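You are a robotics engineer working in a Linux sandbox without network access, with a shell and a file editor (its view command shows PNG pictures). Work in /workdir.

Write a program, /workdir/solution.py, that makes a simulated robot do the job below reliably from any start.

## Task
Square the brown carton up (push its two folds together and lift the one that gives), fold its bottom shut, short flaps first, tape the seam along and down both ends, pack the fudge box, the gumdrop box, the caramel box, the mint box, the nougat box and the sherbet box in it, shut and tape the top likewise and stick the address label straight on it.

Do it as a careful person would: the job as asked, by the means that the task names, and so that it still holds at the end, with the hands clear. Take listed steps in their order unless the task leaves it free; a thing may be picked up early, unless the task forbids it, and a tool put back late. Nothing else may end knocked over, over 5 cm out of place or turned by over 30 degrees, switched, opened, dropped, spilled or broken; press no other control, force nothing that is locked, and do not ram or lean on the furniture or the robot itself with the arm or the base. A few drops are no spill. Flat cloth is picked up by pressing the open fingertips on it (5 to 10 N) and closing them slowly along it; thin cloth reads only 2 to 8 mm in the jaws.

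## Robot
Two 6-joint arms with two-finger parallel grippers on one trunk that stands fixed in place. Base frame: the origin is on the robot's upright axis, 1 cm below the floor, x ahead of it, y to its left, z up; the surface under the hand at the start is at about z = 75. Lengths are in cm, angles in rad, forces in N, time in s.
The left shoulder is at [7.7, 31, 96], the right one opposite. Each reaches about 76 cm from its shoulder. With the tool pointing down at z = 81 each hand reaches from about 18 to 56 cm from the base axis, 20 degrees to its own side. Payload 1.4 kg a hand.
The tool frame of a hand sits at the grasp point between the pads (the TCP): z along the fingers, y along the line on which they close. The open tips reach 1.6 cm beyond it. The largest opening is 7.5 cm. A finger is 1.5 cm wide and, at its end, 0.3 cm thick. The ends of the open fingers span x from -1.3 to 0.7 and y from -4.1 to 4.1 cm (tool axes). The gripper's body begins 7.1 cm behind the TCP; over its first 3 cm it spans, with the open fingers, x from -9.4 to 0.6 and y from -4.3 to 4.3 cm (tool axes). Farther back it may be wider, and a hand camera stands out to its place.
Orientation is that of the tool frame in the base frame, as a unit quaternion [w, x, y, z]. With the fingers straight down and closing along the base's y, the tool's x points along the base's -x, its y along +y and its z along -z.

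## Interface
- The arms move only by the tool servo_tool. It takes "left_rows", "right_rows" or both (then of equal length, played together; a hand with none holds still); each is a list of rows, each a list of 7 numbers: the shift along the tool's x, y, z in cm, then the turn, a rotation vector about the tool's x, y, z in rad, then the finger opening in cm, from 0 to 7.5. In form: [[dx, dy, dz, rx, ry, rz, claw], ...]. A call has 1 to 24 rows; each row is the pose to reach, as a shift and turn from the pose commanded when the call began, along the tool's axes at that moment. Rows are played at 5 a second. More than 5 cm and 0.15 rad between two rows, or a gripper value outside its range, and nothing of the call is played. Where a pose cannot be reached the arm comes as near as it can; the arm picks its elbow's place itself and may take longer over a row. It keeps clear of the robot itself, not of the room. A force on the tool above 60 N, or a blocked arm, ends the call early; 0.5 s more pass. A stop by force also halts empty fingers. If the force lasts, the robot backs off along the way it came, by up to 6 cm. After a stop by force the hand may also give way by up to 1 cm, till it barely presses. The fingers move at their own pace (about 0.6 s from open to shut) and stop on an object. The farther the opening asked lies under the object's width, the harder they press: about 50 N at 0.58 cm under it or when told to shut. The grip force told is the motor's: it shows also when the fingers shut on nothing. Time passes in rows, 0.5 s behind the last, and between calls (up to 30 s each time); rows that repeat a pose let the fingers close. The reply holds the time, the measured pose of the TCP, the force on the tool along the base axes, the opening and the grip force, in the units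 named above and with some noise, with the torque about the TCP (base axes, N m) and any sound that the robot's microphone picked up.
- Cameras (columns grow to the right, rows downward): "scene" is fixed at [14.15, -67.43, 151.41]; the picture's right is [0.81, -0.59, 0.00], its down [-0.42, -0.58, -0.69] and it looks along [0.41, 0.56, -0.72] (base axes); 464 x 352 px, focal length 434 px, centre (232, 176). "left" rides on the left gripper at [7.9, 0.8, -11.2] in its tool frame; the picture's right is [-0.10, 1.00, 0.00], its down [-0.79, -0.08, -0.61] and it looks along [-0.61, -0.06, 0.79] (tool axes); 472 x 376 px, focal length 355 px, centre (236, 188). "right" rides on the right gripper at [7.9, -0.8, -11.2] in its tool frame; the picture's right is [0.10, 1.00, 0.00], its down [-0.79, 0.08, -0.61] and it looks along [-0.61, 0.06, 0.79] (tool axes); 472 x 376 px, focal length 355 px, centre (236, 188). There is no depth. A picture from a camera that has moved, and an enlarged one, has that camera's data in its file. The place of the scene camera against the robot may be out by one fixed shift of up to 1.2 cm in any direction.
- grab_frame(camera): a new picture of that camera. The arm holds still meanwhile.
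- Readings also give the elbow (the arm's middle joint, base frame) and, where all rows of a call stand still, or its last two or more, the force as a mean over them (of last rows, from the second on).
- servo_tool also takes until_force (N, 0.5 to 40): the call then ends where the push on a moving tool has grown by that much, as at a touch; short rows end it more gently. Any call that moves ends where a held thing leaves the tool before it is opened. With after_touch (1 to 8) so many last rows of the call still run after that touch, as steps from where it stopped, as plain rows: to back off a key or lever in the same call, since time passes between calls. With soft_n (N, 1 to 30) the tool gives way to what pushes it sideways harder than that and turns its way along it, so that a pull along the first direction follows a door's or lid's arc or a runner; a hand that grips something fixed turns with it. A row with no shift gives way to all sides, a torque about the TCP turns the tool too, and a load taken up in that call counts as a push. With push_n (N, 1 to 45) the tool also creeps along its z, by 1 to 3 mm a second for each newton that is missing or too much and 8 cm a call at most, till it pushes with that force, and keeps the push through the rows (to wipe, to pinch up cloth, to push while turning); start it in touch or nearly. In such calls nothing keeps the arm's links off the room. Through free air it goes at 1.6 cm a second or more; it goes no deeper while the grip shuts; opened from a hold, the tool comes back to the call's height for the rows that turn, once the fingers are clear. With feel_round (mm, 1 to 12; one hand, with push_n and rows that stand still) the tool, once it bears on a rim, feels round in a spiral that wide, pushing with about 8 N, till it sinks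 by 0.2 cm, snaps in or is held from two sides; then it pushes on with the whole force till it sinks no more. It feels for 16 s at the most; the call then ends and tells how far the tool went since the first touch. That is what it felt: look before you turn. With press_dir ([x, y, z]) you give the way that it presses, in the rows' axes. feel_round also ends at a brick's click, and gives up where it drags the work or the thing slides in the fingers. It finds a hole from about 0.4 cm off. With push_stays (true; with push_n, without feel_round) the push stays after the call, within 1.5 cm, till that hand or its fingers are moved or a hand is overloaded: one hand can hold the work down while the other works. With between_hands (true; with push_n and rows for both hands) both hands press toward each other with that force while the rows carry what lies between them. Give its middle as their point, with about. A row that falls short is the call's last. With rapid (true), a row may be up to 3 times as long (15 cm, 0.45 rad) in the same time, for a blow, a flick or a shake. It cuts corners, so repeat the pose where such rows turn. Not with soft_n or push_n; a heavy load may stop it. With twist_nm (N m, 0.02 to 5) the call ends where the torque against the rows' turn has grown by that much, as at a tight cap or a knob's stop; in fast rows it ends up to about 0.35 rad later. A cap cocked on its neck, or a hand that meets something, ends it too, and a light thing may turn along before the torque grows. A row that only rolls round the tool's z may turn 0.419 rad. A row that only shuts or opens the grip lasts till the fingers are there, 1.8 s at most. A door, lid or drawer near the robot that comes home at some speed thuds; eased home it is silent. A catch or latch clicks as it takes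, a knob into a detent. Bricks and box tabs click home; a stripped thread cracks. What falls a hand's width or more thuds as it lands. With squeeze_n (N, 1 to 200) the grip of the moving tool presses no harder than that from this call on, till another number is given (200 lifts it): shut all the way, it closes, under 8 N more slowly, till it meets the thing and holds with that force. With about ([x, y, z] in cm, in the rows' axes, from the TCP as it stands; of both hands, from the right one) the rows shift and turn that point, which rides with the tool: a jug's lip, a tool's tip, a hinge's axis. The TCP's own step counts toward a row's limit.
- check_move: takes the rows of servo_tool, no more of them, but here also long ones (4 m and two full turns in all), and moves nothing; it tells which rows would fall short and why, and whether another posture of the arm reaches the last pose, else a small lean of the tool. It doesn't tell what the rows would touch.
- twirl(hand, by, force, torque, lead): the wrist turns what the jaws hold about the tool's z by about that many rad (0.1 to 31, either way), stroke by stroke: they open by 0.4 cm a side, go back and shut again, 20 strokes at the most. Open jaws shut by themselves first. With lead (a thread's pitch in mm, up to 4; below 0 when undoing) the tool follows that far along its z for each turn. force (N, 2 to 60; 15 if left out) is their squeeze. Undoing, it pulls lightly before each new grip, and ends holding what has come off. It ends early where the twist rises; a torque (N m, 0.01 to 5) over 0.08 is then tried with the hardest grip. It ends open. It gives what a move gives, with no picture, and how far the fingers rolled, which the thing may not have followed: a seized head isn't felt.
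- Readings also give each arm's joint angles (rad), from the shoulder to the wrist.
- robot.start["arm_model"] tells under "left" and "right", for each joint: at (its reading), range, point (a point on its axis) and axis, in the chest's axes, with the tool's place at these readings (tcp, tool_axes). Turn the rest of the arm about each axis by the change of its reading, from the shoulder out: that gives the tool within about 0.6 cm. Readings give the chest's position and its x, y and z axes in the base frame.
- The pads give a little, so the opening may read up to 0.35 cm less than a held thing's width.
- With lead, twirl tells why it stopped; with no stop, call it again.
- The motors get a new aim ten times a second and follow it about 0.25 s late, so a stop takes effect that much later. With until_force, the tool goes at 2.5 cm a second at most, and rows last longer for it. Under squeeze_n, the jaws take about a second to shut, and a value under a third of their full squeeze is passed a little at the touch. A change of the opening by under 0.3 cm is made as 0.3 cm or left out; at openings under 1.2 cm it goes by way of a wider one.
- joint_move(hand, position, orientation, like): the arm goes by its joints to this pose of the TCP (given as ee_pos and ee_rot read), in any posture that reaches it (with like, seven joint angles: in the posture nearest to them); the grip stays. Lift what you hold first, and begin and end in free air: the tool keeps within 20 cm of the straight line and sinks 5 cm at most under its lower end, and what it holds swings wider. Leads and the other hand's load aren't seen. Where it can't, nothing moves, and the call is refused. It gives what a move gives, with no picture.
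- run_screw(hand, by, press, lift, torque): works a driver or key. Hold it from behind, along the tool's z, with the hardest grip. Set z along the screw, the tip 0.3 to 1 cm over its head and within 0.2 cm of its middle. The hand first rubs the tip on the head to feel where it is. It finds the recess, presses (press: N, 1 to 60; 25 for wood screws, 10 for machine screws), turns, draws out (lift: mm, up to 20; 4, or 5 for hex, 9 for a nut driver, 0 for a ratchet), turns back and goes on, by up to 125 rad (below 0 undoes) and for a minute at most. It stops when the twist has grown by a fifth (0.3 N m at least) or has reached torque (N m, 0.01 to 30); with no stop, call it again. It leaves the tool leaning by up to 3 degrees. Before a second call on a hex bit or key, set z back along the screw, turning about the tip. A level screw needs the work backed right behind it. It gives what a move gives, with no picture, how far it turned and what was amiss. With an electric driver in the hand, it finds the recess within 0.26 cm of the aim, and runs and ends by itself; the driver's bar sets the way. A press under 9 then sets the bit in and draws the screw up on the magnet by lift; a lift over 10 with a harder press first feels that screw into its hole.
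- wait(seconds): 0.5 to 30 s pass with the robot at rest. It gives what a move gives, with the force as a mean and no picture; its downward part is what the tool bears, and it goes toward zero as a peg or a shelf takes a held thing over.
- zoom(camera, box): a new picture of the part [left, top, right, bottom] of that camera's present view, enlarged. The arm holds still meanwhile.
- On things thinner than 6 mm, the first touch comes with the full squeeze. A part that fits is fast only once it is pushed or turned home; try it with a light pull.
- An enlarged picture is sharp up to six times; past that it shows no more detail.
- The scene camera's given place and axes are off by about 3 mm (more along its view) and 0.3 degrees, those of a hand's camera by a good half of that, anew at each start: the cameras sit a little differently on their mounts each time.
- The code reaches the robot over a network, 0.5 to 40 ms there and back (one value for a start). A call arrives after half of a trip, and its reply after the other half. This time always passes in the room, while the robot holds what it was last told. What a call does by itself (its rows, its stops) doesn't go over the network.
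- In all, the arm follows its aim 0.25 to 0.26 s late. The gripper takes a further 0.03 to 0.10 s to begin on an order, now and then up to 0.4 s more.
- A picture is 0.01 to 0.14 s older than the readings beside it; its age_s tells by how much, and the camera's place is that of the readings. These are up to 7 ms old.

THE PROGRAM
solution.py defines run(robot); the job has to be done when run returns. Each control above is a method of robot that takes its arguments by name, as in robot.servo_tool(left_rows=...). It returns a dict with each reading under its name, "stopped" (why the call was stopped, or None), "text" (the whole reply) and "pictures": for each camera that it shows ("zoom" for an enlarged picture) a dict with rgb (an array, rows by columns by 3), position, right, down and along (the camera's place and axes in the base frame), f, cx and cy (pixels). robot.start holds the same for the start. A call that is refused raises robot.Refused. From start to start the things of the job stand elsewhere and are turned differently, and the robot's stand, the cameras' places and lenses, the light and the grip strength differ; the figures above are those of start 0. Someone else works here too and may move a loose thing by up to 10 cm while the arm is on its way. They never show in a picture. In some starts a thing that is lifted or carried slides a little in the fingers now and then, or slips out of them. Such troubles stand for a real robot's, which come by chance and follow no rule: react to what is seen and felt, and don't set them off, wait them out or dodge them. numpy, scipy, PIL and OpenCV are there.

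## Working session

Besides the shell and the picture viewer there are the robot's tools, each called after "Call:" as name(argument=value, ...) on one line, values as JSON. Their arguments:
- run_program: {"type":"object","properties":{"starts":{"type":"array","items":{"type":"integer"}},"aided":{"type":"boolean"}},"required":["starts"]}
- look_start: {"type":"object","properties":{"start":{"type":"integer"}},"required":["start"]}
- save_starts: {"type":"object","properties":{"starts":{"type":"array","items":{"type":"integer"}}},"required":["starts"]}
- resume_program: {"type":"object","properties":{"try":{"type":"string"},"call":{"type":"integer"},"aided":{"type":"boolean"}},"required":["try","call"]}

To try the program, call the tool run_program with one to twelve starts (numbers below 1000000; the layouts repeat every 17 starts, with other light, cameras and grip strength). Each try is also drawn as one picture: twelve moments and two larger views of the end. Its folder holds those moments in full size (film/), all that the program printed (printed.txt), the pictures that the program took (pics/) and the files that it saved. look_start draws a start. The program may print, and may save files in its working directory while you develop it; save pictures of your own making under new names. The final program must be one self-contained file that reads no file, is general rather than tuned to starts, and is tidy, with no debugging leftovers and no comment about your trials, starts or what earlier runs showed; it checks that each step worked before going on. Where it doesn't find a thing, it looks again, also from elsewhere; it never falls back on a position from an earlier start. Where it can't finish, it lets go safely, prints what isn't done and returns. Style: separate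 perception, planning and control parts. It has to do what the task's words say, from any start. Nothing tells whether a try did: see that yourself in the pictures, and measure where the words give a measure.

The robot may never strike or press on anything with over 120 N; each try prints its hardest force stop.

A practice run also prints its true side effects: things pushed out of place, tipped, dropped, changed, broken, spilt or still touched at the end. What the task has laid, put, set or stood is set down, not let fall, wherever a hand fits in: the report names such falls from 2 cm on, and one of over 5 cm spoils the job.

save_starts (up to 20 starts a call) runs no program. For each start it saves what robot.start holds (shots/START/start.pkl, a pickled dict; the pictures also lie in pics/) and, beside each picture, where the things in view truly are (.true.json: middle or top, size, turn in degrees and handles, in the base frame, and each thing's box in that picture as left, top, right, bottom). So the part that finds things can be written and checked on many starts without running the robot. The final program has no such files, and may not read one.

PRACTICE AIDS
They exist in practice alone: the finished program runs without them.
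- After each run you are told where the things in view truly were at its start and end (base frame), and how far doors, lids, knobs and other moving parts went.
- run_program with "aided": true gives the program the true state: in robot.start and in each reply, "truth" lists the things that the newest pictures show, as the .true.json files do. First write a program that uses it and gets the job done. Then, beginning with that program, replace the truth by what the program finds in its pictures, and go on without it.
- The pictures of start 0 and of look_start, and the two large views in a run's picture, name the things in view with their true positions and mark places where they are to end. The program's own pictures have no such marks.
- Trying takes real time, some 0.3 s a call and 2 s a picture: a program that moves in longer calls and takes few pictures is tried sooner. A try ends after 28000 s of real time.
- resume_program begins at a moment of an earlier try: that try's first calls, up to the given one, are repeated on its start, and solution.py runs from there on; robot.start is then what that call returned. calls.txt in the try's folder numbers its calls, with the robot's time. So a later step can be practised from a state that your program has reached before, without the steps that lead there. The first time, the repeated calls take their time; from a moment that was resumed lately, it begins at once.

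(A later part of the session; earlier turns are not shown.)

```bash
cd /workdir && ls && wc -l src/*
```

```text
S.py
__pycache__
build
dev.json
dm
dry.py
dry2.py
dryr.py
dv.py
ed.py
exp
fake.py
lg
lk.py
mk
mont.py
pics
runs
shots
show
solution.py
src
start0
tmp
   151 src/a_geometry.py
   122 src/b_arm.py
   219 src/c_things.py
   230 src/d_vision.py
   100 src/d_w_calib.py
   223 src/e_find.py
   166 src/f_planning.py
   414 src/g_plans.py
   164 src/h_control.py
   217 src/i_eyes.py
   775 src/j_job.py
   154 src/z_dev.py
  2935 total
```

```bash
cd /workdir && cat src/h_control.py
```

```text
# =============================================================================================
# Control: driving the two arms
# =============================================================================================

class Hands:
    """Moves the tools to true poses; the arm models turn these into what the motors should read."""

    def __init__(self, robot):
        self.robot = robot
        self.reading = dict(robot.start)
        self.ideal = {hand: Arm(hand) for hand in HANDS}
        self.arm = dict(self.ideal)
        self.order = {hand: self.read_pose(hand) for hand in HANDS}
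        self.gap = dict.fromkeys(HANDS, OPEN)
        self.load = dict.fromkeys(HANDS)
        self.pinching = dict.fromkeys(HANDS, False)
        self.holding_down = dict.fromkeys(HANDS, False)
        self.adrift = set()

    def call(self, control, **arguments):
        try:
            reply = getattr(self.robot, control)(**arguments)
        except self.robot.Refused as refusal:
            raise Trouble(f'{control} was refused: {refusal}') from refusal
        self.reading.update(reply)
        return reply

    def read_pose(self, hand):
        w, x, y, z = self.reading[f'{hand}_ee_rot']
        return pose(self.reading[f'{hand}_ee_pos'], Rotation.from_quat([x, y, z, w]).as_matrix())

    def joints(self, hand):
        return self.ideal[hand].solve(self.read_pose(hand))[0]

    def ordered_joints(self, hand):
        return self.ideal[hand].solve(self.order[hand])[0]

    def tool(self, hand):
        return self.arm[hand].tool(self.joints(hand))

    def fingertip(self, hand):
        return apply(self.tool(hand), FINGERTIP)

    def opening(self, hand):
        return self.reading[f'{hand}_finger_gap']

    def holds(self, hand):
        """Whether something thick is still between the shut fingers."""
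        self.wait(1)
        return self.opening(hand) > 1

    def busy(self, hand):
        return self.pinching[hand] or self.holding_down[hand]

    def balls(self, hand):
        return self.arm[hand].balls(self.joints(hand), self.opening(hand), self.load[hand])

    def pressing(self, hand, tool, force):
        return self.arm[hand].exerting(tool, (force, FINGERTIP))

    def wait(self, seconds):
        self.call('wait', seconds=seconds)

    def move(self, step=3., turn=0.13, **goals):
        """Straight through the poses given for each hand, by at most `step` and `turn` a row."""
        corners = {hand: [self.order[hand]] for hand in goals}
        for hand, tools in goals.items():
            joints, margins = self.arm[hand].solve(np.reshape(tools, (-1, 4, 4)))
            if margins.min() < -0.08:
                raise Trouble(f'a pose is out of the {hand} arm\'s reach')
            corners[hand] += list(self.ideal[hand].tool(np.clip(joints, *JOINT_RANGE)))
        paths = {hand: [] for hand in goals}
        for legs in zip(*(zip(poses, poses[1:]) for poses in corners.values())):
            count = 1 + int(max(max(norm(place_of(second) - place_of(first)) / step,
                                    norm(turn_between(first, second)) / turn) for first, second in legs))
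            for hand, leg in zip(goals, legs):
                paths[hand] += [blend(*leg, (index + 1) / count) for index in range(count)]
        self.play(paths)

    def insist(self, **goals):
        """A move of open fingers. The robot stops it if card that was between both pads comes free; it then goes on."""
        try:
            self.move(**goals)
        except Trouble as trouble:
            if 'left the tool' not in str(trouble):
                raise
            self.move(**goals)

    def play(self, paths, **options):
        count = len(next(iter(paths.values())))
        for batch in np.array_split(np.arange(count), -(-count // 24)):
            rows = {f'{hand}_rows': [self.row(hand, path[index]) for index in batch] for hand, path in paths.items()}
            reply = self.call('servo_tool', **rows, **options)
            self.adrift.update(hand for hand in HANDS if reply['stopped'] or f'{hand} hand out of reach' in reply['text'])
            for hand, path in paths.items():
                self.order[hand] = self.read_pose(hand) if reply['stopped'] else path[batch[-1]]
            if reply['stopped']:
                raise Trouble(f'a move was cut short ({reply["stopped"]})')

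    def aim_anew(self, hand, order):
        """After a stop or a shortfall, the pose from which the robot counts its rows is not known. This sets it."""
        x, y, z, w = Rotation.from_matrix(order[:3, :3]).as_quat().tolist()
        self.order[hand] = self.read_pose(hand)
        with contextlib.suppress(Trouble):
            if not self.call('joint_move', hand=hand, position=place_of(order).tolist(), orientation=[w, x, y, z])['stopped']:
                self.order[hand] = order
                self.adrift.remove(hand)

    def row(self, hand, target):
        offset = apply(inverse(self.order[hand]), place_of(target))
        return [*offset.tolist(), *turn_between(self.order[hand], target).tolist(), float(self.gap[hand])]

    def grip(self, **gaps):
        gaps = {hand: gap for hand, gap in gaps.items() if gap != self.gap[hand]}
        if gaps:
            self.gap.update(gaps)
            self.play({hand: [self.order[hand]] for hand in gaps}, squeeze_n=200)

    def grip_gently(self, hand, squeeze):
        """Under 8 N the fingers shut slowly, so they meet the thing with that force first."""
        self.gap[hand] = 0
        for force in (7, squeeze):
            self.play({hand: [self.order[hand]] * 3}, squeeze_n=force)

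    def pinch(self, hand):
        self.pinching[hand] = True
        self.grip(**{hand: 0})

    def unpinch(self, hand, clear):
        self.grip(**{hand: PINCH_GAP})
        self.pinching[hand] = False
        self.move(**{hand: clear}, step=2)

    def draw_back(self, hand, distance, way=None):
        """Along the fingers or the given way, as far as the arm can."""
        tool = self.tool(hand)
        tools = pose(np.outer(np.linspace(0, distance, 9), -tool[:3, 2] if way is None else unit(way))) @ tool
        self.move(**{hand: tools[max(0, np.cumprod(self.arm[hand].solve(tools)[1] > -0.02).sum() - 1)]}, step=2)

    def travel(self, hand, goal, room, step=4.5):
        """To a tool pose or a posture, round whatever is in the room."""
        arm = self.arm[hand]
        if goal.ndim == 2:
            goal, margin = arm.solve(goal)
            if margin < -0.03:
                raise Trouble(f'a goal is out of the {hand} arm\'s reach')
        if hand in self.adrift:
            self.aim_anew(hand, self.read_pose(hand))
        start, goal = np.clip([self.ordered_joints(hand), goal], *JOINT_RANGE)
        if np.abs(goal - start).max() < 0.003:
            return
        room = replace(room, balls=self.balls(OTHER[hand]))
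        poses = self.ideal[hand].tool(plan_route(arm, start, goal, room, self.opening(hand), self.load[hand]))
        path = [poses[0]]
        for before, after in zip(poses, poses[1:]):
            if norm(place_of(after) - place_of(path[-1])) > step or norm(turn_between(path[-1], after)) > 0.032 * step:
                path.append(before)
        self.play({hand: path[1:] + [poses[-1]]})
        if hand in self.adrift:
            if norm(place_of(poses[-1] - self.read_pose(hand))) > 4:
                raise Trouble(f'the {hand} arm fell short of its goal')
            self.aim_anew(hand, poses[-1])
```

```bash
cd /workdir && sed -n 1,420p src/j_job.py
```

```text
# =============================================================================================
# The job
# =============================================================================================

class Worker:
    """What all steps share: the workplace, the hands and eyes, and ways to try a thing again."""

    def __init__(self, robot):
        self.place = Workplace()
        self.hands = Hands(robot)
        self.eyes = Eyes(self.hands, self.place)
        self.spot = self.packing_spot = None

    def room(self, *without):
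        return room_of(self.place, *without)

    def room_for(self, hand, *without):
        """The room with the other arm in it, if that has to stay where it is."""
        other = OTHER[hand]
        return replace(self.room(*without), balls=self.hands.balls(other) if self.hands.busy(other) else ())

    def give_way(self, hand, tools):
        """Take an idle hand out of the way of the other one's poses."""
        hands = self.hands
        if not hands.busy(hand) and Room(0, balls=hands.balls(hand)).apart(*hands.arm[OTHER[hand]].swept(tools)).min() < 6:
            hands.travel(hand, ASIDE[hand], self.room())

    def until(self, done, act, look=lambda: None, tries=3):
        """Act and look until the check is met; after trouble, let go and begin again from what is then seen."""
        trouble = None
        for _ in range(tries):
            if done():
                return
            try:
                act()
            except Trouble as caught:
                trouble = caught
                print(f'Trying again: {trouble}')
                self.let_go()
            look()
        if not done():
            raise trouble or Trouble('it did not work in several tries')

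    def shape(self, done, act, tries=3, **spread):
        """The same for work on the carton; `spread` tells which of its measures may turn out otherwise."""
        seen = [self.place.carton]
        self.until(lambda: done(self.place.carton), act,
                   lambda: seen.append(self.eyes.look_at_carton(or_else=seen[-1:], **spread)), tries)

    def persist(self, act):
        """The same for an action that checks itself; gives its result."""
        results = []
        self.until(lambda: results, lambda: results.append(act()))
        return results[0]

    def let_go(self, which=HANDS):
        """Stop pushing, open the fingers and draw the hands back. A hand that still carries something keeps it."""
        hands = self.hands
        for hand in which:
            if hands.load[hand] is None:
                with contextlib.suppress(Trouble):
                    hands.move(**{hand: hands.tool(hand)})
                    if hands.opening(hand) > 0.1 or hands.pinching[hand]:
                        hands.grip(**{hand: min(OPEN, hands.opening(hand) + 3)})
                    hands.draw_back(hand, 6, UP - 2 * hands.tool(hand)[:3, 2])
                hands.pinching[hand] = hands.holding_down[hand] = False

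    def hold_down(self, tool, force, gap, height):
        """Come down from the height with the left hand, and keep pressing at this pose."""
        hands = self.hands
        hands.grip(left=gap)
        hands.travel('left', shift(z=height) @ tool, self.room())
        hands.move(left=shift(z=height - 0.5) @ tool)
        tool = pose(place_of(tool - hands.tool('left')) * [1, 1, 0]) @ tool
        hands.holding_down['left'] = True
        hands.move(left=[hands.pressing('left', shift(z=part * height) @ tool, -share * force * UP)
                         for part, share in ((0.5, 0), (0, 0.4), (0, 1))], step=1)

    def lift_off(self, hand, tool, height):
        """Stop holding something down at this pose."""
        self.hands.move(**{hand: tool}, step=2)
        self.hands.draw_back(hand, height, UP - 0.4 * tool[:3, 2])
        self.hands.holding_down[hand] = False

    def survey(self):
        self.eyes.survey()
        self.spot, self.packing_spot = (plan_work_spot(self.hands.arm, self.place, upright) for upright in (False, True))

    def clear_hands(self):
        for hand in HANDS:
            self.hands.travel(hand, REST[hand], self.room())


class BoxHandler(Worker):
    """Moves the boxes of sweets."""
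    SQUEEZE = 12        # the boxes are of thin card

    def room_round(self, box):
        """The light carton gets a wide berth, as a mere brush would shift it or bend a flap."""
        carton = self.place.carton
        return self.room(box, carton).plus(carton.blocks(), spare=0 if carton.lying else 1.8)

    def take_box(self, name, hand, pick, neat):
        hands, box = self.hands, self.place.boxes[name]
        hands.travel(OTHER[hand], REST[OTHER[hand]], self.room())
        hands.grip(**{hand: OPEN})
        hands.travel(hand, shift(z=5) @ pick, self.room())
        hands.move(**{hand: shift(z=3.5) @ pick})
        lag = place_of(shift(z=3.5) @ pick - hands.tool(hand))
        if not self.eyes.still_there(hand, box, lambda view: like_box(view, name, box.place)):
            raise Trouble(f'the {name} box has been moved')
        hands.move(**{hand: pose(lag) @ pick}, step=1.2)
        hands.grip_gently(hand, self.SQUEEZE)
        hands.move(**{hand: shift(z=5) @ pick}, step=1.2)
        if not -1 < hands.opening(hand) - box.size[1] < (0.8 if neat else 1.6):
            hands.move(**{hand: pick}, step=1.2)
            raise Trouble(f'the {name} box is not well in the hand')

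    @contextlib.contextmanager
    def carrying_box(self, name, hand, pick, load, neat):
        """After trouble on the way the box is put back or, if it has slipped out, expected under the hand."""
        hands, box = self.hands, self.place.boxes[name]
        self.take_box(name, hand, pick, neat)
        hands.load[hand] = load
        try:
            yield
        except Trouble:
            with contextlib.suppress(Trouble):
                if hands.holds(hand):
                    hands.travel(hand, shift(z=5) @ pick, self.room(box), step=3)
                    hands.move(**{hand: pick}, step=1.2)
            x, y, _ = place_of(hands.tool(hand))
            self.place.boxes[name] = replace(box, x=x, y=y, table=self.place.table)
            raise
        finally:
            hands.load[hand] = None

    def move_box(self, name, hand, goals, merits):
        hands, place, box = self.hands, self.place, self.place.boxes[name]
        room = self.room_round(box)
        index, pick, put = plan_transfer(hands.arm[hand], box, goals, merits, room, room, OPEN, neat=False)
        with self.carrying_box(name, hand, pick, box_load(box, inverse(put) @ goals[index]), neat=False):
            hands.travel(hand, shift(z=5) @ put, self.room(box), step=3)
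            hands.move(**{hand: put}, step=1.2)
            if place_of(hands.tool(hand) - put)[2] > 1.6:
                raise Trouble(f'something lies where the {name} box is to go')
        place.boxes[name] = replace(box.moved_to(goals[index]), table=goals[index][2, 3])
        hands.grip(**{hand: OPEN})
        hands.move(**{hand: shift(z=5) @ put})

    def shove_box(self, name, hand, goal, tools, press=0.):
        """With the shut fingertip, which presses down from its second pose to its third."""
        hands, (hover, first, last, *away) = self.hands, tools
        hands.travel(OTHER[hand], REST[OTHER[hand]], self.room())
        hands.grip(**{hand: 0})
        hands.travel(hand, hover, self.room())
        self.place.boxes[name] = goal
        hands.move(**{hand: [first, *hands.pressing(hand, np.array([first, last]), -press * UP), last, *away]}, step=0.8)

    def fetch_box(self, name, busy):
        """Bring a box to where the left hand reaches it well or, failing that, a stage nearer."""
        arms, place, box = self.hands.arm, self.place, self.eyes.look_at_box(name)
        with contextlib.suppress(NoWay):
            return self.move_box(name, 'left', *free_spots(arms['left'], box, place, busy, self.packing_room(box)))
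        with contextlib.suppress(NoWay):
            return self.shove_box(name, 'left', *plan_drag(arms['left'], box, place), press=4)
        if place.carton.lying and box.table < place.table + CARD:
            with contextlib.suppress(NoWay):
                return self.move_box(name, 'right', *handover_spots(box, place.carton))
        with contextlib.suppress(NoWay):
            return self.shove_box(name, 'left', *plan_nudge(arms['left'], box, place))
        return self.shove_box(name, 'right', *plan_nudge(arms['right'], box, place))

    def packing_room(self, box):
        """The room in which the box will be picked up for packing."""
        return self.room(box, self.place.carton).plus(self.packing_spot.blocks(), spare=3.5)

    def lies_well(self, name, busy):
        box = self.place.boxes[name]
        (_, pitch, _), _, comfort = rate_picks(self.hands.arm['left'], box, self.packing_room(box), neat=False)
        return distance_to([box], busy).min() > 0 and box.table < self.place.table + CARD and (comfort[np.abs(pitch) < 50] > 0.05).any()

    def gather_boxes(self):
        """Take the boxes off the ground that the carton will need, and bring them within the left hand's reach."""
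        place, goal = self.place, plan_squaring_spot(self.place, self.spot)
        ways = [place.carton.moved_to(blend(place.carton.frame, goal.frame, part)) for part in (0, 0.3, 0.6, 1)]
        busy = busy_ground(*((way, (-21, 21), (-14.5, 14.5)) for way in ways[1:]), *((way, (-25, -21), (-5, 3)) for way in ways),
                           (goal, (-25, 5), (-16, 16)), (self.spot, (-21, 19), (-14, 14)),
                           (plan_rolling_spot(place, self.spot), (-14, 14), (-26, 11)), self.packing_area())
        for name in 2 * sorted(BOXES, key=lambda name: norm(place.boxes[name].place - place_of(self.hands.arm['left'].base))):
            self.until(lambda: self.lies_well(name, busy), lambda: self.fetch_box(name, busy), self.eyes.check_boxes, tries=6)

    def packing_area(self):
        return self.packing_spot, (-20, 19), (-14, 11)


class Packer(BoxHandler):
    """Puts the boxes into the carton with the left hand."""

    def plan_packing(self, box, packed):
        """The hand leans toward the middle, as the open fingers are wider than the box."""
        arm, carton = self.hands.arm['left'], self.place.carton
        release, panels = box.size[1] + 0.8, carton.blocks()[:8]
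        tilt, turn, closer = grid([-6, -3, 0, 3, 6, 9, 12], [0, 180], [0, 0.35, 0.7] if packed.x < 3 else [0])
        goals = (carton.frame @ packed.frame @ shift(closer, 0, 0.3 + 0.07 * np.abs(tilt))
                 @ rot_x(7 * np.sign(packed.y)) @ rot_y(tilt) @ rot_z(turn))
        room, entrance = (self.room(box, carton).plus(panels[::2], spare=0.2).plus(panels[1::2], spare=vec(0, spare, 0.3))
                          for spare in ((0.7, 1) if packed.x < 3 else (2, 2)))
        index, pick, put = plan_transfer(arm, box, goals, -0.006 * np.abs(tilt) - 0.15 * closer,
                                         self.room_round(box), room, release, neat=True)
        load = box_load(box, inverse(put) @ goals[index])
        return pick, load, plan_entry(arm, carton, put, max(1.8, 4.4 - packed.table), entrance, release), put

    def pack_box(self, name):
        hands, place = self.hands, self.place
        box = self.eyes.look_at_box(name)
        packed = packing_place(place.carton, box)
        try:
            pick, load, entry, put = self.plan_packing(box, packed)
        except NoWay:
            self.fetch_box(name, busy_ground(self.packing_area()))
            return
        with self.carrying_box(name, 'left', pick, load, neat=True):
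            hands.travel('left', entry[0], self.room(box), step=3)
            hands.move(left=entry[1:], step=1.5)
            put = pose(place_of(entry[-1] - hands.tool('left')) * [1, 1, 0.5]) @ put
            hands.move(left=put, step=0.8)
        place.boxes[name] = replace(box.moved_to(place.carton.frame @ packed.frame), table=place.table + packed.table)
        hands.grip(left=hands.opening('left') + 1)
        hands.move(left=[shift(z=2) @ put, *entry[-2::-1]], step=2)

    def pack(self, name):
        place = self.place
        self.until(lambda: place.carton.holds(place.boxes[name]), lambda: self.pack_box(name), tries=6)
        box = place.boxes.pop(name)
        place.carton = replace(place.carton, contents=(*place.carton.contents, packing_place(place.carton, box)))
        self.eyes.look_at_carton(['left'], x=1, y=1, yaw=3)


class GunHandler(Worker):
    """Takes up the tape gun and lays it down."""
    grasp = gun_home = gun_rest = None

    def bearing_gun(self, gun_pose, force=np.zeros(3)):
        """The pose to aim at so that the sagging arm has the gun here and pushes with its roller."""
        in_tool = inverse(self.grasp)
        return self.hands.arm['right'].exerting(gun_pose @ self.grasp, (Gun.WEIGHT * UP, apply(in_tool, Gun.WEIGHT_AT)),
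                                                (force, apply(in_tool, Gun.ROLLER)))

    def take_gun(self, hanging, goal):
        hands = self.hands
        hands.grip(right=OPEN)
        gun = self.eyes.look_at_gun()
        if hanging and not gun.is_near(goal, 3, 8):
            self.move_gun(goal)
            gun = self.eyes.look_at_gun()
        self.grasp = HANGING_GRASP if hanging else plan_gun_grasp(hands.arm['right'], self.room(gun), gun, goal)
        pick = gun.own_frame @ self.grasp
        hands.travel('right', shift(z=8) @ pick, self.room())
        hands.move(right=shift(z=5) @ pick)
        if not self.eyes.still_there('right', gun, like_gun):
            raise Trouble('the tape gun has been moved')
        hands.move(right=pose(place_of(shift(z=5) @ pick - hands.tool('right'))) @ pick, step=1.5)
        hands.grip(right=0)
        if not 1.4 < hands.opening('right') < 2.8:
            raise Trouble('the tape gun is not well in the hand')
        hands.move(right=[self.bearing_gun(shift(z=up) @ gun.own_frame) for up in (1, 10)], step=1)
        hands.load['right'], self.place.gun = gun_load(self.grasp), None

    def lay_gun(self, gun):
        hands = self.hands
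        hands.travel('right', self.bearing_gun(shift(z=10) @ gun.own_frame), self.room(), step=3)
        hands.move(right=[self.bearing_gun(shift(z=1) @ gun.own_frame), gun.own_frame @ self.grasp], step=1)
        hands.grip(right=6)
        hands.load['right'], self.place.gun = None, gun
        hands.move(right=shift(z=9) @ gun.own_frame @ self.grasp)

    @contextlib.contextmanager
    def carrying_gun(self, hanging, goal):
        """Take up the gun, and lay it at the goal afterwards, also after trouble."""
        hands = self.hands
        self.persist(lambda: self.take_gun(hanging, goal))
        try:
            yield
            self.lay_gun(goal)
        except Trouble:
            self.let_go(['left'])
            if hands.load['right'] is not None and hands.holds('right'):
                hands.draw_back('right', 8, UP)
                self.lay_gun(goal)
            elif not self.place.gun:
                hands.load['right'], self.place.gun = None, goal.moved_to(hands.tool('right') @ inverse(self.grasp))
            raise

    def move_gun(self, goal):
        with self.carrying_gun(False, goal):
            pass

    def ready_gun(self):
        """Turn the gun aside so that it can be gripped for taping."""
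        self.gun_home = self.eyes.look_at_gun()
        self.gun_rest = plan_gun_rest(self.hands.arm['right'], self.place, self.spot)
        self.persist(lambda: self.move_gun(self.gun_rest))

    def return_gun(self):
        self.persist(lambda: self.move_gun(self.gun_home))


class Erector(BoxHandler):
    """Squares the carton, stands it up and turns it over."""

    def squeeze_folds(self, carton, pitches, force, corner=0.):
        """Aims for both hands that push the two folds toward each other."""
        tools = {'left': fold_touch(carton, 'left', pitches['left'], corner, -0.5),
                 'right': fold_touch(carton, 'right', pitches['right'], corner, -0.5 - 2.5 * ramp(corner, 25, 90))}
        way = unit(place_of(tools['right'] - tools['left']))
        forces = {'left': force * carton.way(1, 0, 0) - 2 * UP, 'right': -force * way}
        return {hand: self.hands.pressing(hand, tools[hand], forces[hand]) for hand in HANDS}

    def fold_pitch(self, hand, corners):
        carton = self.place.carton
        return plan_fold_pitch(self.hands.arm[hand], lambda pitch: [fold_touch(carton, hand, pitch, corner, up, 1.5)
                                                                    for corner in corners for up in (4, 0.5)], self.room(carton), 0)

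    def slide_flat(self, goal):
        """Between two pads, which grip the card where the fingers' outsides would slip."""
        hands, carton = self.hands, self.place.carton
        ways = [carton.moved_to(blend(carton.frame, goal.frame, part)) for part in np.linspace(0, 1, 6)]
        stations = [(carton, 4, 1.5), (carton, -0.3, 1.5), *((way, -0.3) for way in ways), (goal, 0, 1.5), (goal, 4, 1.5)]
        paths, aims, pull = {}, {}, 2 * unit(goal.place - carton.place)
        for hand in HANDS:
            pitch = plan_fold_pitch(hands.arm[hand], lambda pitch: [fold_clasp(way, hand, pitch, up, 1.5) for way in (carton, goal)
                                                                    for up in (4, 0.5)], self.room(carton), OPEN, 0)
            paths[hand] = [fold_clasp(way, hand, pitch, *offsets) for way, *offsets in stations]
            forces = [-3 * UP, carton.way(-6 * SIDE[hand], 0, -3), *(way.way(-7 * SIDE[hand], 0, -1.5) + pull for way in ways[1:])]
            aims[hand] = [hands.pressing(hand, tool, force) for tool, force in zip(paths[hand][1:], forces)]
        hands.grip(left=OPEN, right=OPEN)
        for hand in HANDS:
            hands.travel(hand, paths[hand][0], self.room())
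        hands.move(**{hand: aims[hand][0] for hand in HANDS}, step=1.2)
        hands.move(**{hand: aims[hand][1] for hand in HANDS}, step=0.8)
        hands.move(**{hand: aims[hand][2:] for hand in HANDS}, step=0.8)
        self.place.carton = ways[-1]
        hands.move(**{hand: paths[hand][-2:] for hand in HANDS}, step=1.2)

    def unfold(self):
        """Push the folds together, lift the right one as it gives, and lead it up until the walls stand."""
        hands, carton = self.hands, self.place.carton
        corner = carton.corner if carton.corner > 8 else 0
        pitches = {hand: self.fold_pitch(hand, (corner, 45, 90)) for hand in HANDS}
        hands.grip(left=0, right=0)
        for hand in HANDS:
            hands.travel(hand, fold_touch(carton, hand, pitches[hand], corner, 4, 1.5), self.room())
        hands.move(**{hand: fold_touch(carton, hand, pitches[hand], corner, -0.5, 1.5) for hand in HANDS}, step=1.2)
        hands.move(**self.squeeze_folds(carton, pitches, 4 if corner else 8, corner), step=1)
        if not corner:
            corner, spans = 32, []
            for force in range(8, 42, 3):
                hands.move(**self.squeeze_folds(carton, pitches, force, corner), step=1)
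                spans.append(norm(hands.fingertip('left') - hands.fingertip('right')) + 0.06 * force)
                if spans[-1] < min(spans[0] - 0.6, carton.length + carton.width + 1):
                    break
        aims = [self.squeeze_folds(carton, pitches, 4, now) for now in np.linspace(corner + 3, 94, 7)]
        hands.move(**{hand: [aim[hand] for aim in aims] for hand in HANDS}, step=1.2)
        hands.wait(4)
        hands.move(right=[self.squeeze_folds(carton, pitches, 0, now)['right'] for now in (85, 70, 55)], step=1.2)
        self.place.carton = carton.opened_to(50)
        hands.draw_back('left', 5)
        hands.draw_back('right', 5, carton.way(1, 0, 1))

    def overbend(self):
        """Lean the walls so far over that they spring back to square.

        The left hand keeps the carton from sliding until the right one can do so by pressing down on it.
        """
        hands, carton = self.hands, self.place.carton
        stations = [(carton.corner, 3, STRADDLE_GAP, 3), *((corner, 1.6, STRADDLE_GAP) for corner in np.linspace(carton.corner, 104, 4)),
                    (104, 0, STRADDLE_GAP), *((corner, 0, OPEN) for corner in (104, 114, 124, 136)), (88, 3, OPEN, 3)]
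        pitch = plan_fold_pitch(hands.arm['right'], lambda pitch: [fold_straddle(carton, pitch, *station) for station in stations],
                                self.room(carton), OPEN, 5)
        hover, *tools, clear = (fold_straddle(carton, pitch, *station) for station in stations)
        rising, leaning, pitch = tools[:5], tools[5:], self.fold_pitch('left', [104])
        hands.grip(left=0, right=STRADDLE_GAP)
        hands.travel('left', fold_touch(carton, 'left', pitch, 104, 3, 2.5), self.room())
        hands.move(left=[fold_touch(carton, 'left', pitch, 104, up, 0.3) for up in (1, -0.7)], step=1.2)
        hands.travel('right', hover, self.room())
        self.place.carton = carton.opened_to(104)
        for tool, press in zip(rising, (0, 0, 0, 0, 10)):
            hands.insist(right=hands.pressing('right', tool, carton.way(-3, 0, -press)), step=1)
        hands.gap['right'] = OPEN
        hands.insist(right=hands.pressing('right', leaning[0], carton.way(-1, 0, -12)), step=1)
        hands.draw_back('left', 8, carton.way(-1, 0, 0.7))
        hands.travel('left', ASIDE['left'], self.room())
        hands.move(right=[hands.pressing('right', tool, carton.way(-1, 0, -press)) for tool, press in zip(leaning[1:], (12, 11, 10))],
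                   step=0.8)
        hands.wait(7)
        hands.move(right=[*leaning[:0:-1], clear], step=1.2)
        self.place.carton = carton.opened_to(90)

    def square_up(self):
        goal = plan_squaring_spot(self.place, self.spot)
        self.eyes.look_at_carton(x=3, y=3)
        self.shape(lambda carton: carton.is_near(goal, 2.5, 7), lambda: self.slide_flat(goal), 4, x=3, y=3)
        self.shape(lambda carton: carton.corner > 28, self.unfold, corner=15, y=3)
        self.shape(lambda carton: carton.corner > 84, self.overbend, corner=10, y=3)

    def take_flap(self, hand, tools):
        """Begin a planned pinch; gives the poses that remain."""
        hands = self.hands
        self.give_way(OTHER[hand], tools)
        hands.grip(**{hand: PINCH_GAP})
        hands.travel(hand, tools[0], self.room())
        hands.move(**{hand: tools[1]}, step=1.5)
        hands.pinch(hand)
        return tools[2:]

    def tip_upright(self, goal):
        """Take the upper flap that faces the robot, and roll the carton onto its far end."""
        hands, carton = self.hands, self.place.carton
        states = standing_up(carton, goal, 30)
```

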